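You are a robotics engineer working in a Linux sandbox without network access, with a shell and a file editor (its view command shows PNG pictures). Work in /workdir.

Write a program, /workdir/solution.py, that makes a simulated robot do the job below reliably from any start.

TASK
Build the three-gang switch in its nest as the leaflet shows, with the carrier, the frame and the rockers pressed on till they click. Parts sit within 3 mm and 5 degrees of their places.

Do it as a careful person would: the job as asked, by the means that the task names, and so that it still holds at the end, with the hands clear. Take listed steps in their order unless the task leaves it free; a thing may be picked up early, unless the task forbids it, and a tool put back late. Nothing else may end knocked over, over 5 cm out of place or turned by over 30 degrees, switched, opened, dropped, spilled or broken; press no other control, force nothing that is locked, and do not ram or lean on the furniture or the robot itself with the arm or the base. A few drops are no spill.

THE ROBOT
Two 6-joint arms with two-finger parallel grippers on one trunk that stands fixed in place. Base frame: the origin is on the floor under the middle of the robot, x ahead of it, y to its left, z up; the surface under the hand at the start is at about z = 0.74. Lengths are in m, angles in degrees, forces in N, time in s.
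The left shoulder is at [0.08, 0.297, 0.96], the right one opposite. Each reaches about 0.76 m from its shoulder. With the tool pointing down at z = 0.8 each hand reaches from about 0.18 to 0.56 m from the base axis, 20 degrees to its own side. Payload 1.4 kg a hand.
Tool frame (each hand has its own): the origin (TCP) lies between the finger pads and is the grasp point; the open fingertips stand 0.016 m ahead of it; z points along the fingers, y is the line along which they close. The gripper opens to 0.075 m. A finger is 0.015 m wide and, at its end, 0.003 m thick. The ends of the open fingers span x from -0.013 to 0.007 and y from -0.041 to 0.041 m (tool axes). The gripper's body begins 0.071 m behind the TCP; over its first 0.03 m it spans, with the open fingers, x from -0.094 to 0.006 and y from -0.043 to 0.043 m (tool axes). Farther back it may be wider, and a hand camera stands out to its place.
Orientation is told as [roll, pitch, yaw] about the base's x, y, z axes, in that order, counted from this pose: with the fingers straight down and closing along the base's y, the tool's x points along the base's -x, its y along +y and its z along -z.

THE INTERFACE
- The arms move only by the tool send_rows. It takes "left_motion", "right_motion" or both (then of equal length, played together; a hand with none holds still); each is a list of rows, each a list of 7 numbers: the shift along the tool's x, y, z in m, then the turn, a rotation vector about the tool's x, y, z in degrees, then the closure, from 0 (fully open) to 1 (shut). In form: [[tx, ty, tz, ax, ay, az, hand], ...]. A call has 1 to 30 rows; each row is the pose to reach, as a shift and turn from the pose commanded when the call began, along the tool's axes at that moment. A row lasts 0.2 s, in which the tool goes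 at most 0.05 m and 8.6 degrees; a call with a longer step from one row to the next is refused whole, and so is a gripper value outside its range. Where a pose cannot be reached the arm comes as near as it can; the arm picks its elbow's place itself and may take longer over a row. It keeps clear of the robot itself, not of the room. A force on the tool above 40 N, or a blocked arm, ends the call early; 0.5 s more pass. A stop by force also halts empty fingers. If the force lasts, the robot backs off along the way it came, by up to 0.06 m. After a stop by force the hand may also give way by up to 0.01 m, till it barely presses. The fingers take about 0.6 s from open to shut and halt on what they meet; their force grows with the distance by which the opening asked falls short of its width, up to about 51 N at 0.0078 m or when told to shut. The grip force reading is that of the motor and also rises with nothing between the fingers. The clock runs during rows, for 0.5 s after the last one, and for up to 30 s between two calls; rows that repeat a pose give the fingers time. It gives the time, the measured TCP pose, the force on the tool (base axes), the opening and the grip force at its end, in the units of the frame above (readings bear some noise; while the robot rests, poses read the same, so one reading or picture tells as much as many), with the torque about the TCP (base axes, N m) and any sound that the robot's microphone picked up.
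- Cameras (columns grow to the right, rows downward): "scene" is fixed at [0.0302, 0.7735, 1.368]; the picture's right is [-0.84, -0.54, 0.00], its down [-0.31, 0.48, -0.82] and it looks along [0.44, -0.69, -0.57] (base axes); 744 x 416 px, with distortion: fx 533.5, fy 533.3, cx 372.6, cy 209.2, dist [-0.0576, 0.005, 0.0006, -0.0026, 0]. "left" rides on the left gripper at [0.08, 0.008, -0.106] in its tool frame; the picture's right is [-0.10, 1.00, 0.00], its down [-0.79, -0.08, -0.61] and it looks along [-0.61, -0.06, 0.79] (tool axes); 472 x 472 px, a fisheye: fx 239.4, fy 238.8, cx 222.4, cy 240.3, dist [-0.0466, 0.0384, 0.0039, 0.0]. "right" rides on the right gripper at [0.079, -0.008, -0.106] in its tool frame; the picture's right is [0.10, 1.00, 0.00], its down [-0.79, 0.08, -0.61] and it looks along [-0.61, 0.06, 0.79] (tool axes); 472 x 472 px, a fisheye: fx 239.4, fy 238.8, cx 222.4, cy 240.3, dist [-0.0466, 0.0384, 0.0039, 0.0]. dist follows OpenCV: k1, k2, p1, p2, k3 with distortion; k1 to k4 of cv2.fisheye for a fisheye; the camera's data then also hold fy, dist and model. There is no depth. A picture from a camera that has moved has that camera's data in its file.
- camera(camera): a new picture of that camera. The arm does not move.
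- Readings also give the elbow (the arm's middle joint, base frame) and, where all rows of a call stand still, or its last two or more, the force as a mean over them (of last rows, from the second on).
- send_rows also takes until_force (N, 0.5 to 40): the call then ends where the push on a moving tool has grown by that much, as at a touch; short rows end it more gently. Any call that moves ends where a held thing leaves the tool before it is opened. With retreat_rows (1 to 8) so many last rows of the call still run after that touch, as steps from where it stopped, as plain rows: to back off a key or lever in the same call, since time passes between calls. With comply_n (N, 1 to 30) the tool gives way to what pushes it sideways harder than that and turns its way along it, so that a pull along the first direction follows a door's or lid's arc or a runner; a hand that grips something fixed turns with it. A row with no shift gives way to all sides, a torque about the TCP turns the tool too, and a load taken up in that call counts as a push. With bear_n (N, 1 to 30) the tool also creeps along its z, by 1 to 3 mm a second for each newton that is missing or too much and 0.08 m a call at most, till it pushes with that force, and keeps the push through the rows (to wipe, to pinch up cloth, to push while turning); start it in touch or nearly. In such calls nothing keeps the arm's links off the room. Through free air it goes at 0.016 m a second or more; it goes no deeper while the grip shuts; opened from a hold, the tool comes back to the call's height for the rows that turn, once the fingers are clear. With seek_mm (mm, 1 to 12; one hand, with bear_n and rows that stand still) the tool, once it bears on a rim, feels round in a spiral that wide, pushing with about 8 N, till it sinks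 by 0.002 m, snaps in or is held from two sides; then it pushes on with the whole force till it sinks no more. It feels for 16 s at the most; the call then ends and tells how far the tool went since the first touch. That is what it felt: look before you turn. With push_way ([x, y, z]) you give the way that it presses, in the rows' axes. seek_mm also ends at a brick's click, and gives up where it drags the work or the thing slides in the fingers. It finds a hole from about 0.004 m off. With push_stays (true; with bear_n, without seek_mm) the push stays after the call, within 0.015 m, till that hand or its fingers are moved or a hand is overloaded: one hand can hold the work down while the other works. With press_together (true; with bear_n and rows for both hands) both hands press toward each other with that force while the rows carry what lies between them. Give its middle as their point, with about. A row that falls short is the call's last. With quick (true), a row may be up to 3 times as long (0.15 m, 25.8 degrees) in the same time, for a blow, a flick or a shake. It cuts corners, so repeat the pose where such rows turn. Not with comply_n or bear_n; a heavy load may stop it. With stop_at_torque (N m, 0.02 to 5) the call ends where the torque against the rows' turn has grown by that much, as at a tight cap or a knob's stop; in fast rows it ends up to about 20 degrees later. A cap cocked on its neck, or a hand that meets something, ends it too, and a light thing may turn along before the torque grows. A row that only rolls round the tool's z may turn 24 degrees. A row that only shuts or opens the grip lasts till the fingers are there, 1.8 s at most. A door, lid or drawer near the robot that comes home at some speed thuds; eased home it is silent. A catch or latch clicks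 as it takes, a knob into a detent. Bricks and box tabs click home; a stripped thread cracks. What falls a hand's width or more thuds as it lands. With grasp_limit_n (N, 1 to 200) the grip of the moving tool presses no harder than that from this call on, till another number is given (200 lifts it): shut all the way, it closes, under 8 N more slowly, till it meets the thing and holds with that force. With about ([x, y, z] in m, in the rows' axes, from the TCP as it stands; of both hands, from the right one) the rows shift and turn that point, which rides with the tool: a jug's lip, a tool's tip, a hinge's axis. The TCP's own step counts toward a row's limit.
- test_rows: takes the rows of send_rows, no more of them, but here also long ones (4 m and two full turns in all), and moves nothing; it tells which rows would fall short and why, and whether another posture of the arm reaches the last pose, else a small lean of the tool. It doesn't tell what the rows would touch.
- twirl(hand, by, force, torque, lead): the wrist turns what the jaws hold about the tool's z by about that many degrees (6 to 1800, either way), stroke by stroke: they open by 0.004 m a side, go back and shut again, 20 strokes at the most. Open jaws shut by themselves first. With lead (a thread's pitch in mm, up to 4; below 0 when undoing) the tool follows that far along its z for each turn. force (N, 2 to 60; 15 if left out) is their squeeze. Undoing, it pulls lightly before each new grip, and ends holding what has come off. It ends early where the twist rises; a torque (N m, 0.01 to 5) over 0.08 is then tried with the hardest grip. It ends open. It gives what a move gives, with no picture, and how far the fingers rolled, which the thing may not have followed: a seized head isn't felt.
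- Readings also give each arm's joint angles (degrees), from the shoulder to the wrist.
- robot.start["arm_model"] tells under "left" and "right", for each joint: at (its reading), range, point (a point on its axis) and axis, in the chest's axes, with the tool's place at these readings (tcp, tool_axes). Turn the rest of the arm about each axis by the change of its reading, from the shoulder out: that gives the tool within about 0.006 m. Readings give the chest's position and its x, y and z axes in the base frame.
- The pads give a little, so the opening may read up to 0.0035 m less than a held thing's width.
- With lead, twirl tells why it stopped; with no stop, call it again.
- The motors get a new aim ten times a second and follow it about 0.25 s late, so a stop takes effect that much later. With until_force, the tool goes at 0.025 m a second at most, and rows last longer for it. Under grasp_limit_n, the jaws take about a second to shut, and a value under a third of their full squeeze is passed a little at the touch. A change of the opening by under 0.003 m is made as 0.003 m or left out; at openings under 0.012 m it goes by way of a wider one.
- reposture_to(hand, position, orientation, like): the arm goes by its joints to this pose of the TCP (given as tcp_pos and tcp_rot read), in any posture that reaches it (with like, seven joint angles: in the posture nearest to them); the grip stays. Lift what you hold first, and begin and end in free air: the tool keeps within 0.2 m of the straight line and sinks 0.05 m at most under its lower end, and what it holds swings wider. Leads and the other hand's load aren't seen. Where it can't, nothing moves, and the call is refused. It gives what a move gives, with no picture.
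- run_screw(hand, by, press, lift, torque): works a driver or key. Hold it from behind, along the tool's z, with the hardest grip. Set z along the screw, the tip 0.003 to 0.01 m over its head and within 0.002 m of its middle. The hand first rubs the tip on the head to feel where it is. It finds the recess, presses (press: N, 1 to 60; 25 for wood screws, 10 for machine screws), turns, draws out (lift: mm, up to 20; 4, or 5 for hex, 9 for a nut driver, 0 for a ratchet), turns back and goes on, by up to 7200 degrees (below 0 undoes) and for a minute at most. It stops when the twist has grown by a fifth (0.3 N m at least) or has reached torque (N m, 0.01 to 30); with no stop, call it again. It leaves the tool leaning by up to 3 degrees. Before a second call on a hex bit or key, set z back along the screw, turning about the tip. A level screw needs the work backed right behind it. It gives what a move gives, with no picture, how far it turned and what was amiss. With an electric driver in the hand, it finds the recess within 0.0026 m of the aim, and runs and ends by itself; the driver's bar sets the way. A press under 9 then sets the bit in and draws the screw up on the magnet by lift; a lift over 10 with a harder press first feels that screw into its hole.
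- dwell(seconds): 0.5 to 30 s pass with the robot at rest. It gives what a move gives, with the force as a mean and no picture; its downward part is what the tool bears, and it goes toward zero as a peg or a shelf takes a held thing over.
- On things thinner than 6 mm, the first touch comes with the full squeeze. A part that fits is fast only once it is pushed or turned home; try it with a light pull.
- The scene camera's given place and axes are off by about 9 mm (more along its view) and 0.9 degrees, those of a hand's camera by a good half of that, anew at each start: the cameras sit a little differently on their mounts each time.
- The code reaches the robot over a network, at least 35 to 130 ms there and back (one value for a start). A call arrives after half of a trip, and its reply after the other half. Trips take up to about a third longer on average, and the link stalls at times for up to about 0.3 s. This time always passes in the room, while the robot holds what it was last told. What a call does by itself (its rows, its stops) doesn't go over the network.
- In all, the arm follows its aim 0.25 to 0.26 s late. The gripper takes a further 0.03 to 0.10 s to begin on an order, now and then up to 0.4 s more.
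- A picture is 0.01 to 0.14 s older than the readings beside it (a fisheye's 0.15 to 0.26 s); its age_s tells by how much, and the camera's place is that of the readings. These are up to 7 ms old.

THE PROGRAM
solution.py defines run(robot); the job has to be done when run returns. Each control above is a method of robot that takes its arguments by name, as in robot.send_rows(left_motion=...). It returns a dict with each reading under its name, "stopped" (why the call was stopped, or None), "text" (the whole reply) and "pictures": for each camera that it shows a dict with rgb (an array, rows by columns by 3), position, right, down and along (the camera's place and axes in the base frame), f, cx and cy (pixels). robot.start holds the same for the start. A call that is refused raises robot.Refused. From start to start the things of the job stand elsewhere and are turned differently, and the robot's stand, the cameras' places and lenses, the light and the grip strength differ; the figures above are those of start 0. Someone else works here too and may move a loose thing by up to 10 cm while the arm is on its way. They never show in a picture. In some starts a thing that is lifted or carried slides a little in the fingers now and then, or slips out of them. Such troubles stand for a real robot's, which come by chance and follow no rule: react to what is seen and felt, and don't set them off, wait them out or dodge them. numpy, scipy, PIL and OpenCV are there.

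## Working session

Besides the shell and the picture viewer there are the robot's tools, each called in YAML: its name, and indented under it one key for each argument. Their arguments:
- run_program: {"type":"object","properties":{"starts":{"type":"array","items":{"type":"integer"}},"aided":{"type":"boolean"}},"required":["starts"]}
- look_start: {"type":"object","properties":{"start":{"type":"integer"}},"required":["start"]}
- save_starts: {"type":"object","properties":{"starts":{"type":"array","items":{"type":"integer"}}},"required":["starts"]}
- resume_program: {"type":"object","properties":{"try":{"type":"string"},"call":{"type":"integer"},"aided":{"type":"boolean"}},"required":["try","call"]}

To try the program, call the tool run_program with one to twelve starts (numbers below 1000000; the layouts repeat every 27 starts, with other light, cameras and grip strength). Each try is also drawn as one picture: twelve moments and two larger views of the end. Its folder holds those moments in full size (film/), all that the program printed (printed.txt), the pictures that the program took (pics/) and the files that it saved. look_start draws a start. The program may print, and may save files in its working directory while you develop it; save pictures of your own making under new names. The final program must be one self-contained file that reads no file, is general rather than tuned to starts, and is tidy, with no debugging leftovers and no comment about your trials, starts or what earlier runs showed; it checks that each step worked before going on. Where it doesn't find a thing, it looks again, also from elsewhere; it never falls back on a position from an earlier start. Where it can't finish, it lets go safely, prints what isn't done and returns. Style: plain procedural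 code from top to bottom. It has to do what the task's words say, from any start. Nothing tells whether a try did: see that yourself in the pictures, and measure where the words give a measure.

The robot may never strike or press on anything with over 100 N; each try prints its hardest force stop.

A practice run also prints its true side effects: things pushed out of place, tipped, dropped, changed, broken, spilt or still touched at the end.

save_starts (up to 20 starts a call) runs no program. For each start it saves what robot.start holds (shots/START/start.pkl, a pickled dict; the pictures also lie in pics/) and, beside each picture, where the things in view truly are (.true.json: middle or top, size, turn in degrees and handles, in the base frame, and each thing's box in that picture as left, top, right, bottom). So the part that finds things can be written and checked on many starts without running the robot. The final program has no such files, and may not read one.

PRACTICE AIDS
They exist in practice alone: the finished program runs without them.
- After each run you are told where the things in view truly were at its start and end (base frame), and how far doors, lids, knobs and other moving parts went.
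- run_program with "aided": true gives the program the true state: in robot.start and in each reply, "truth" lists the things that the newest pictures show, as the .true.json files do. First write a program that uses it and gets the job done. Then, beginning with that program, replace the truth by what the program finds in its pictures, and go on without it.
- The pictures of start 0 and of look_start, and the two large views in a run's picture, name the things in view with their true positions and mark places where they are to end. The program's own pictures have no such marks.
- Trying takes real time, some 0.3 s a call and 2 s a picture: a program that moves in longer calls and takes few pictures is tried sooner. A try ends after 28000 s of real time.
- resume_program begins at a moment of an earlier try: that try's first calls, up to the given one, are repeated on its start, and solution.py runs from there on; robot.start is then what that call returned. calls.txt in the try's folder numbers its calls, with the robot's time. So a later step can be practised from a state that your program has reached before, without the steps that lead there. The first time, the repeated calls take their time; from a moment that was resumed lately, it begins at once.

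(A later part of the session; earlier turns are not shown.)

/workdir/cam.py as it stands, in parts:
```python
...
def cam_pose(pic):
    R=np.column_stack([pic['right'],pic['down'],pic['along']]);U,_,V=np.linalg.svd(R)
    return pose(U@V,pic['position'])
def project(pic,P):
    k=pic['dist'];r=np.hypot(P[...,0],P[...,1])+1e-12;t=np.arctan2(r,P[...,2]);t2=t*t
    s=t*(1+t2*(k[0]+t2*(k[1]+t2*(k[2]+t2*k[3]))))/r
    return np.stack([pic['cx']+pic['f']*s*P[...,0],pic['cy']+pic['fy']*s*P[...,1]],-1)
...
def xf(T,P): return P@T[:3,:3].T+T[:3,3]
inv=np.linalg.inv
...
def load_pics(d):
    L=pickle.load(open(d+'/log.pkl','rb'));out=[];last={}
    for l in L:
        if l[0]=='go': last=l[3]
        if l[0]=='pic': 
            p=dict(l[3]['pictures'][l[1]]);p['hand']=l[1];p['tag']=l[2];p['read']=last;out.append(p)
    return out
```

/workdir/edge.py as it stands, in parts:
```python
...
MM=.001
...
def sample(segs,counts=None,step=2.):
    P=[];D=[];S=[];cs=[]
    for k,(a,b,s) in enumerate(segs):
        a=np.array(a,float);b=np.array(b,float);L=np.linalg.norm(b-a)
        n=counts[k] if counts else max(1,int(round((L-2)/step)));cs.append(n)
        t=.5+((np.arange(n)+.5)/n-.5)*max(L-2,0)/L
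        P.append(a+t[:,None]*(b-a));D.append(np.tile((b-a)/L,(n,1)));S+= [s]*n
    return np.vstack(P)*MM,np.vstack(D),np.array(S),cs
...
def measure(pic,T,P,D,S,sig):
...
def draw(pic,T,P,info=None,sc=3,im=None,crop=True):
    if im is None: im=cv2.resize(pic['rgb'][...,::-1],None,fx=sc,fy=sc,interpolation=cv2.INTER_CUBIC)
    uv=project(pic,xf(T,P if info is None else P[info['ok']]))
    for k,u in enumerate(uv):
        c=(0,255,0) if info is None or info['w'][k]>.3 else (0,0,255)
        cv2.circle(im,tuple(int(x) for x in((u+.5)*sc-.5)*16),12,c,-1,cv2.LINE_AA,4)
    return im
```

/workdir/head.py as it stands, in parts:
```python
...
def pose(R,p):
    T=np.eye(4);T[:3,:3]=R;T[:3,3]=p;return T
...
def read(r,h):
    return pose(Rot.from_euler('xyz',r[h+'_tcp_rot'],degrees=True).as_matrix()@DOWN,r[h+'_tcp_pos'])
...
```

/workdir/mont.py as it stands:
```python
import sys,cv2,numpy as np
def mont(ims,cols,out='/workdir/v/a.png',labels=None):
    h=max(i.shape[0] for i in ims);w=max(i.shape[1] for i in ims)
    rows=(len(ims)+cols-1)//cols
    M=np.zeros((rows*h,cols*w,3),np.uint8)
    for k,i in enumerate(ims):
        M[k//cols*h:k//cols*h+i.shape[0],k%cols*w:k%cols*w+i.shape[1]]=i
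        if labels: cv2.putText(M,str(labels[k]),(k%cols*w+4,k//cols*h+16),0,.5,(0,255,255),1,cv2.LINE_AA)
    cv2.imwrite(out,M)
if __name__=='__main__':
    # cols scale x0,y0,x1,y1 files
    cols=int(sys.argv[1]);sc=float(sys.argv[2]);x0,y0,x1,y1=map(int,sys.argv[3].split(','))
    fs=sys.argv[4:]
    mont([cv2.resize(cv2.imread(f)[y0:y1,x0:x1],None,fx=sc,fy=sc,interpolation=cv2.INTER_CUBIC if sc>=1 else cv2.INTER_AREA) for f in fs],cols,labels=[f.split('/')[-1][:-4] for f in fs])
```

View /workdir/v/a.png

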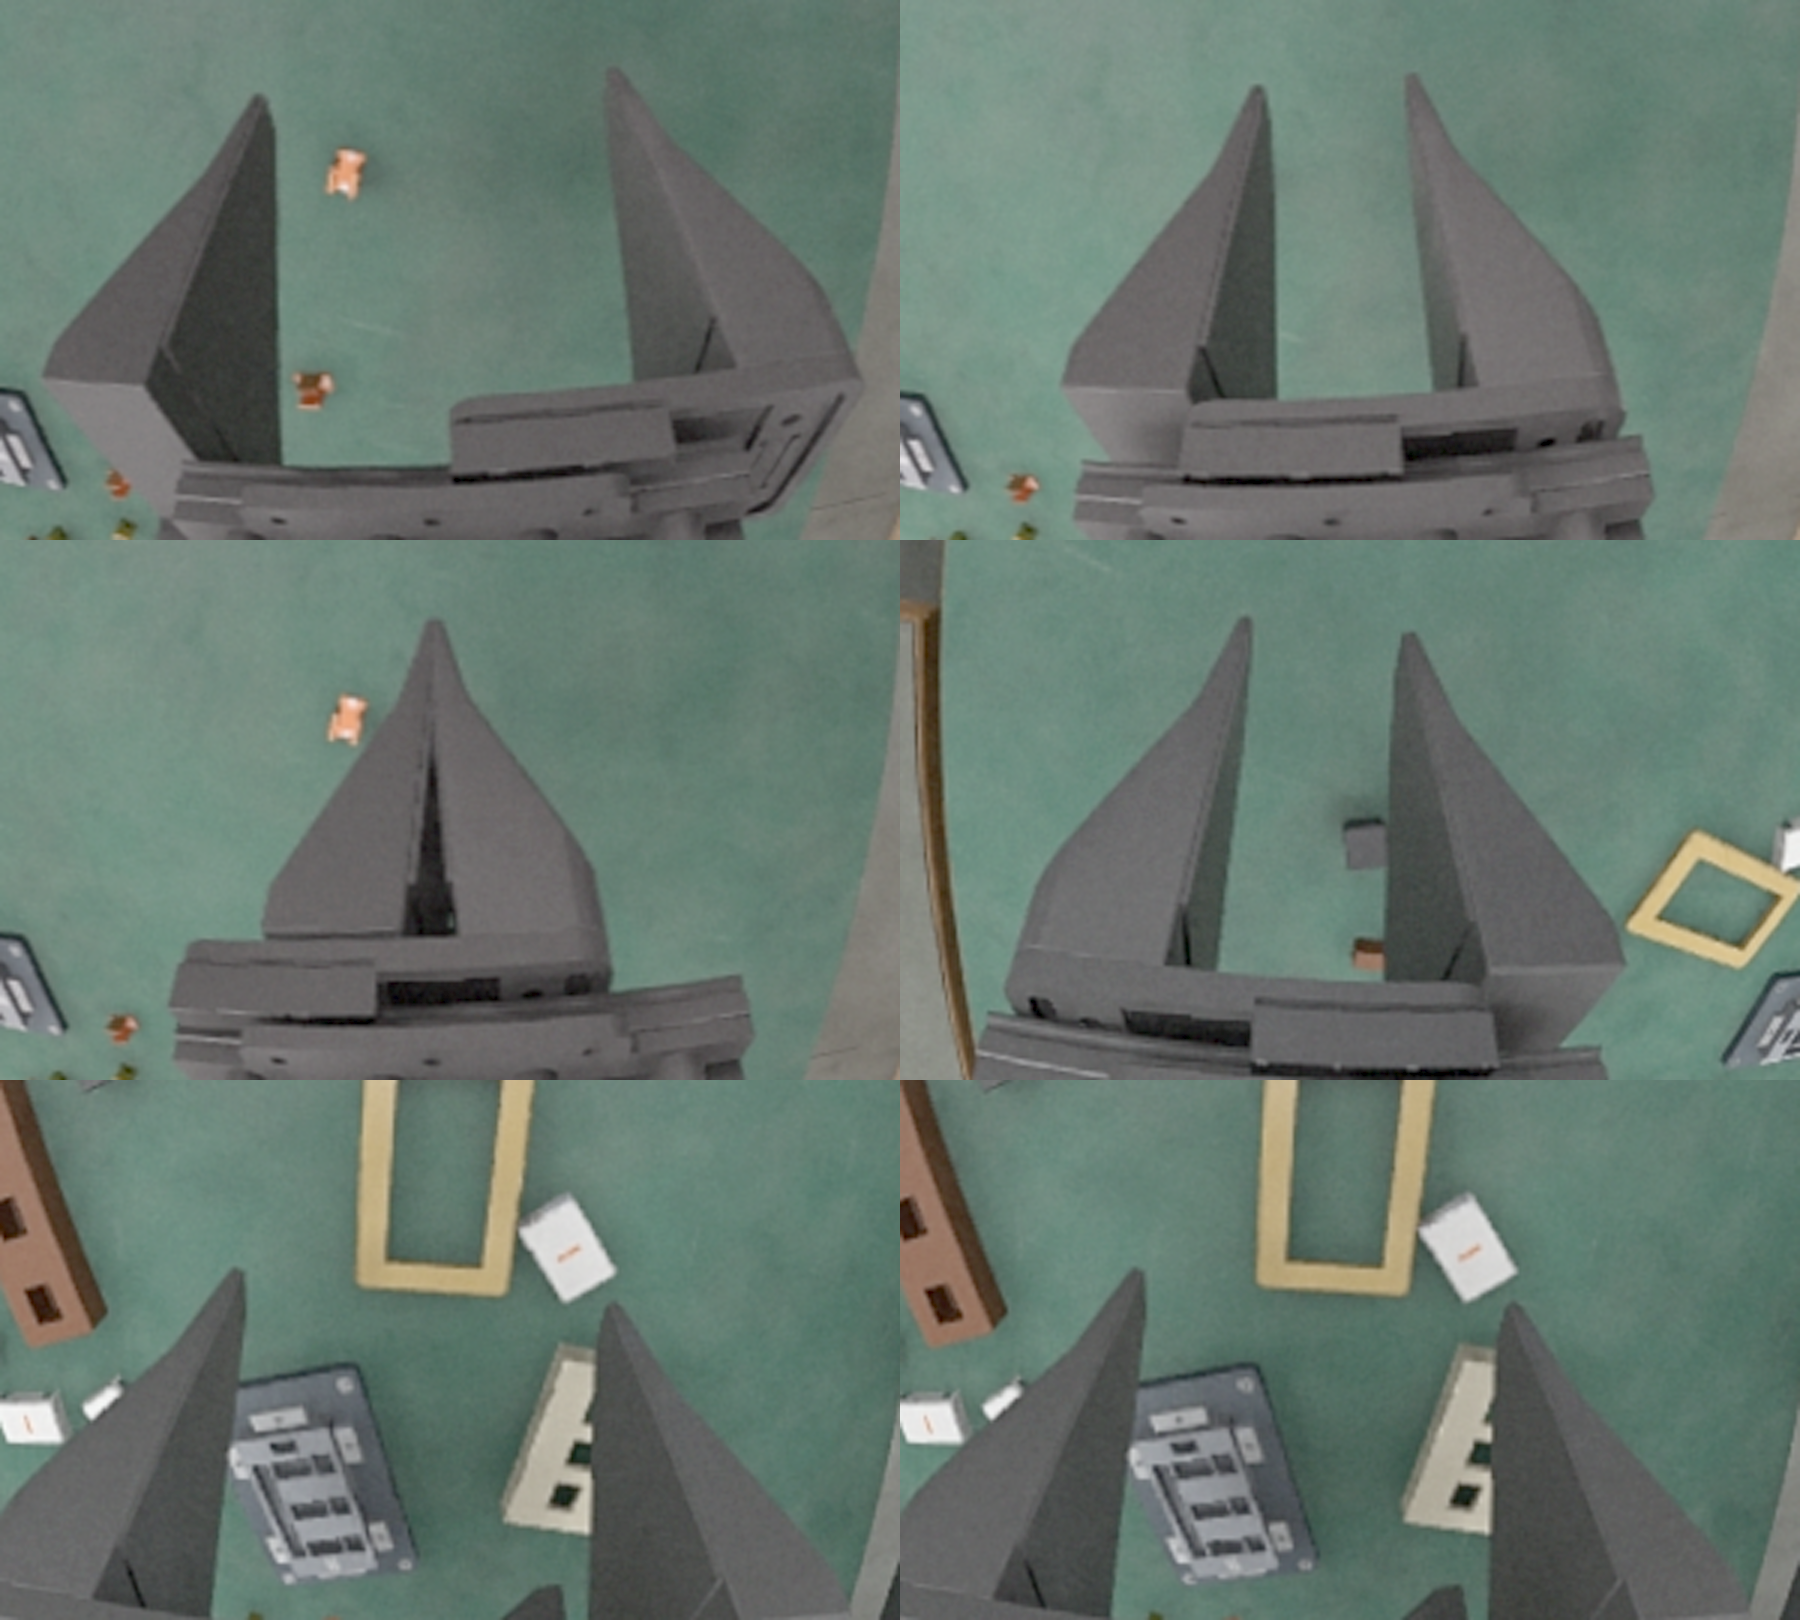

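```bash
cd /workdir; cat > fing.py <<'E'
from edge import *
from mont import *
from scipy.optimize import least_squares
np.set_printoptions(precision=2,suppress=True,linewidth=200)
pics=[p for p in load_pics('runs/008_start27') if p['tag']=='finger']
W=[75,52.5,30,11.25,0]*2
# tips by segmentation
def tips(p):
    im=cv2.GaussianBlur(p['rgb'].astype(np.float32),(0,0),.7);g=(im[...,1]-im[...,0])/im.sum(2)
    m=(g<.05)&(im.max(2)<120)&(np.abs(im[...,0]-im[...,2])<15);m[:170]=0;m[330:]=0
    n,l,st,_=cv2.connectedComponentsWithStats(m.astype(np.uint8));k=1+st[1:,4].argmax()
    return l==k
for p,w in zip(pics,W):
    X=inv(read(p['read'],p['hand']))@cam_pose(p);p['X']=X
    print(p['hand'],w,X[:3,3]*1000,project(p,xf(inv(X),np.array([[.007,-w/2000,.016],[.007,w/2000,.016]]))).ravel())
    m=tips(p);c=max(cv2.findContours(m.astype(np.uint8),0,1)[0],key=len)
    c=cv2.approxPolyDP(c,1.3,True)[:,0];print('   ',c[c[:,1]<325].tolist())
E
python3 fing.py
```

```text
left 75 [  77.85    7.55 -105.46] [160.42 215.96 284.31 205.4 ]
    [[471, 170], [381, 170], [378, 236], [374, 267], [367, 301], [364, 306], [360, 302], [357, 292], [349, 280], [303, 237], [288, 215], [283, 213], [282, 231], [290, 285], [292, 316], [287, 319], [234, 323], [403, 287], [408, 281], [417, 280], [424, 286], [432, 286], [439, 282], [440, 277], [443, 274], [450, 273], [459, 279], [464, 278], [471, 268]]
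left 52.5 [  78.06    7.35 -105.42] [178.58 214.5  266.4  207.16]
    [[471, 170], [381, 170], [381, 204], [378, 240], [369, 295], [404, 285], [408, 282], [418, 281], [423, 286], [430, 287], [438, 285], [440, 278], [445, 274], [451, 274], [458, 279], [463, 279], [467, 276], [468, 272], [471, 270]]
left 30 [  78.11    7.18 -105.35] [196.93 212.51 247.56 208.23]
    [[471, 170], [382, 170], [381, 214], [376, 260], [404, 287], [408, 283], [418, 282], [426, 288], [438, 286], [443, 276], [452, 275], [459, 280], [467, 278], [471, 271]]
left 11.25 [  78.05    7.27 -105.46] [212.67 210.93 231.72 209.33]
    [[471, 170], [382, 170], [378, 246], [373, 278], [404, 288], [407, 284], [418, 282], [427, 289], [439, 286], [440, 281], [444, 276], [450, 275], [458, 280], [464, 280], [468, 277], [471, 271]]
left 0 [  78.02    7.27 -105.37] [222.16 210.2  222.16 210.2 ]
    [[471, 170], [382, 170], [381, 214], [376, 261], [404, 288], [407, 284], [417, 282], [425, 288], [432, 288], [438, 286], [440, 280], [444, 276], [451, 275], [458, 280], [464, 280], [467, 278], [471, 271]]
right 75 [  80.4    -7.84 -107.46] [161.89 207.74 283.3  217.65]
    [[0, 170], [0, 195], [87, 206], [94, 209], [93, 232], [95, 275], [89, 283], [87, 281], [85, 266], [84, 215], [0, 203], [0, 301], [8, 304], [14, 320], [146, 320], [141, 322], [138, 317], [141, 314], [143, 317], [144, 314], [147, 315], [145, 307], [141, 311], [139, 310], [141, 305], [146, 305], [144, 302], [142, 303], [139, 300], [136, 300], [135, 302], [133, 301], [138, 303], [136, 307], [137, 315], [132, 313], [132, 308], [128, 310], [124, 305], [131, 302], [131, 298], [134, 298], [133, 291], [135, 289], [139, 292], [137, 298], [144, 297], [149, 299], [150, 297], [147, 295], [150, 293], [146, 292], [144, 288], [146, 286], [151, 286], [151, 283], [150,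 285], [140, 277], [143, 273], [145, 276], [145, 271], [148, 270], [147, 268], [150, 265], [152, 267], [155, 264], [152, 251], [149, 248], [154, 244], [157, 244], [156, 240], [155, 241], [153, 238], [155, 234], [156, 237], [158, 237], [159, 215], [157, 214], [131, 246], [97, 275], [95, 273], [94, 198], [97, 170]]
right 52.5 [  80.13   -8.02 -107.37] [180.24 208.41 266.38 215.62]
    [[0, 205], [0, 303], [5, 304], [9, 308], [14, 323], [163, 321], [160, 321], [163, 324], [155, 322], [152, 324], [151, 321], [154, 318], [157, 319], [156, 316], [158, 313], [164, 313], [162, 312], [166, 309], [164, 303], [167, 299], [165, 293], [162, 294], [160, 291], [163, 285], [162, 281], [165, 279], [161, 276], [167, 268], [166, 264], [172, 260], [173, 256], [169, 259], [167, 251], [169, 249], [172, 251], [170, 249], [171, 244], [174, 246], [174, 231], [177, 222], [176, 216], [173, 217], [157, 242], [112, 286], [99, 303], [97, 301], [95, 288], [93, 249], [95, 289], [98, 306], [95, 311], [95, 316], [92, 319], [90, 317], [86, 288], [84, 217]]
right 30 [  80.44   -7.93 -107.23] [198.67 210.24 248.29 214.38]
    [[0, 206], [0, 304], [6, 306], [10, 312], [14, 324], [85, 283], [83, 219], [66, 215]]
right 11.25 [  80.38   -7.93 -107.35] [214.26 211.32 232.92 212.88]
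    [[0, 206], [0, 304], [6, 306], [9, 310], [85, 284], [83, 219]]
right 0 [  80.25   -8.03 -107.29] [223.77 212.03 223.77 212.03]
    [[0, 206], [0, 304], [6, 306], [9, 310], [85, 283], [83, 219]]
```

```bash
cd /workdir; cat > fing.py <<'E'
from edge import *
from mont import *
from scipy.optimize import least_squares
np.set_printoptions(precision=2,suppress=True,linewidth=200)
pics=[p for p in load_pics('runs/008_start27') if p['tag']=='finger']
W=[75,52.5,30,11.25,0]*2
X={}
for h in('left','right'):
    A=np.mean([inv(read(p['read'],h))@cam_pose(p) for p in pics if p['hand']==h],0);U,_,V=np.linalg.svd(A[:3,:3]);A[:3,:3]=U@V;X[h]=A
# outer A,B,B2,C ; inner D,E ; tip
x0=np.array([7,2.6,7,6.3, 7,9.5,7,20, -5.5,0,-35,2., 16,0,7])
def segs(x,w):
    out=[]
    for s in(-1,1):
        o=lambda a,y,z:(a,s*(w/2+y),z)
        out+=[(o(x[0],x[1],15),o(x[2],x[3],-2),0),(o(x[4],x[5],-9),o(x[6],x[7],-33),0)]
        if w>25: out+=[(o(x[8],x[9],14),o(x[10],x[11],-22),0)]
        if w>5: out+=[(o(x[14],0.2,x[12]),o(x[14],2.2+.01,x[12]),0)]
    return out
def pts(x,w): return sample(segs(x,w),[10,12,16,2]*2 if w>25 else [10,12,2]*2 if w>5 else [10,12]*2)[:3]
M={'left':np.array([0,0,0,9.5,-1,-8.]),'right':np.array([0,0,0,3,.5,1.])}
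TT=lambda h,m:inv(pose(np.eye(3),m[3:]*MM)@X[h]@pose(Rot.from_rotvec(m[:3],degrees=True).as_matrix(),0))
x=x0.copy()
for sig in(5,4,3,3,2,2,1.5,1,1,1,.7,.7):
    obs=[measure(p,TT(p['hand'],M[p['hand']]),*pts(x,w),sig) for p,w in zip(pics,W)]
    def res(v):
        m={'left':v[:6],'right':v[6:12]};r=[]
        for p,w,(mm,n,wt,b) in zip(pics,W,obs):
            r.append(((project(p,xf(TT(p['hand'],m[p['hand']]),pts(v[12:],w)[0]))-mm)*n).sum(1)*np.sqrt(wt)/.3)
        pr=np.array([.5,5,3,5,3,5,3,5,3,.05,10,3,.05,1,.05])
        return np.r_[np.concatenate(r),v[:3]/.4,v[6:9]/.4,v[3:6]/10,v[9:12]/10,(v[12:]-x0)/pr]
    s=least_squares(res,np.r_[M['left'],M['right'],x],max_nfev=5);M={'left':s.x[:6],'right':s.x[6:12]};x=s.x[12:]
print(M,x,np.std(s.fun)*.3,[o[2].mean().round(2) for o in obs])
ims=[]
for k in(0,2,4,5):
    p=pics[k];ims.append(draw(p,TT(p['hand'],M[p['hand']]),pts(x,W[k])[0],dict(ok=slice(None),w=obs[k][2]),sc=4)[195*4:310*4,110*4:340*4])
mont(ims,2)
E
python3 fing.py
```

```text
{'left': array([-0.09, -0.05, -0.41,  8.75, -0.19, -7.03]), 'right': array([ 0.12,  0.17, -0.39,  1.16,  0.22,  3.92])} [  6.76   2.62   6.8    5.58   7.01   6.3    7.05  16.14 -10.99  -0.08 -41.63   1.55  16.     0.     7.  ] 0.3298952239402724 [np.float64(0.85), np.float64(0.87), np.float64(0.89), np.float64(0.8), np.float64(0.4), np.float64(0.83), np.float64(0.87), np.float64(0.88), np.float64(0.79), np.float64(0.41)]
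```

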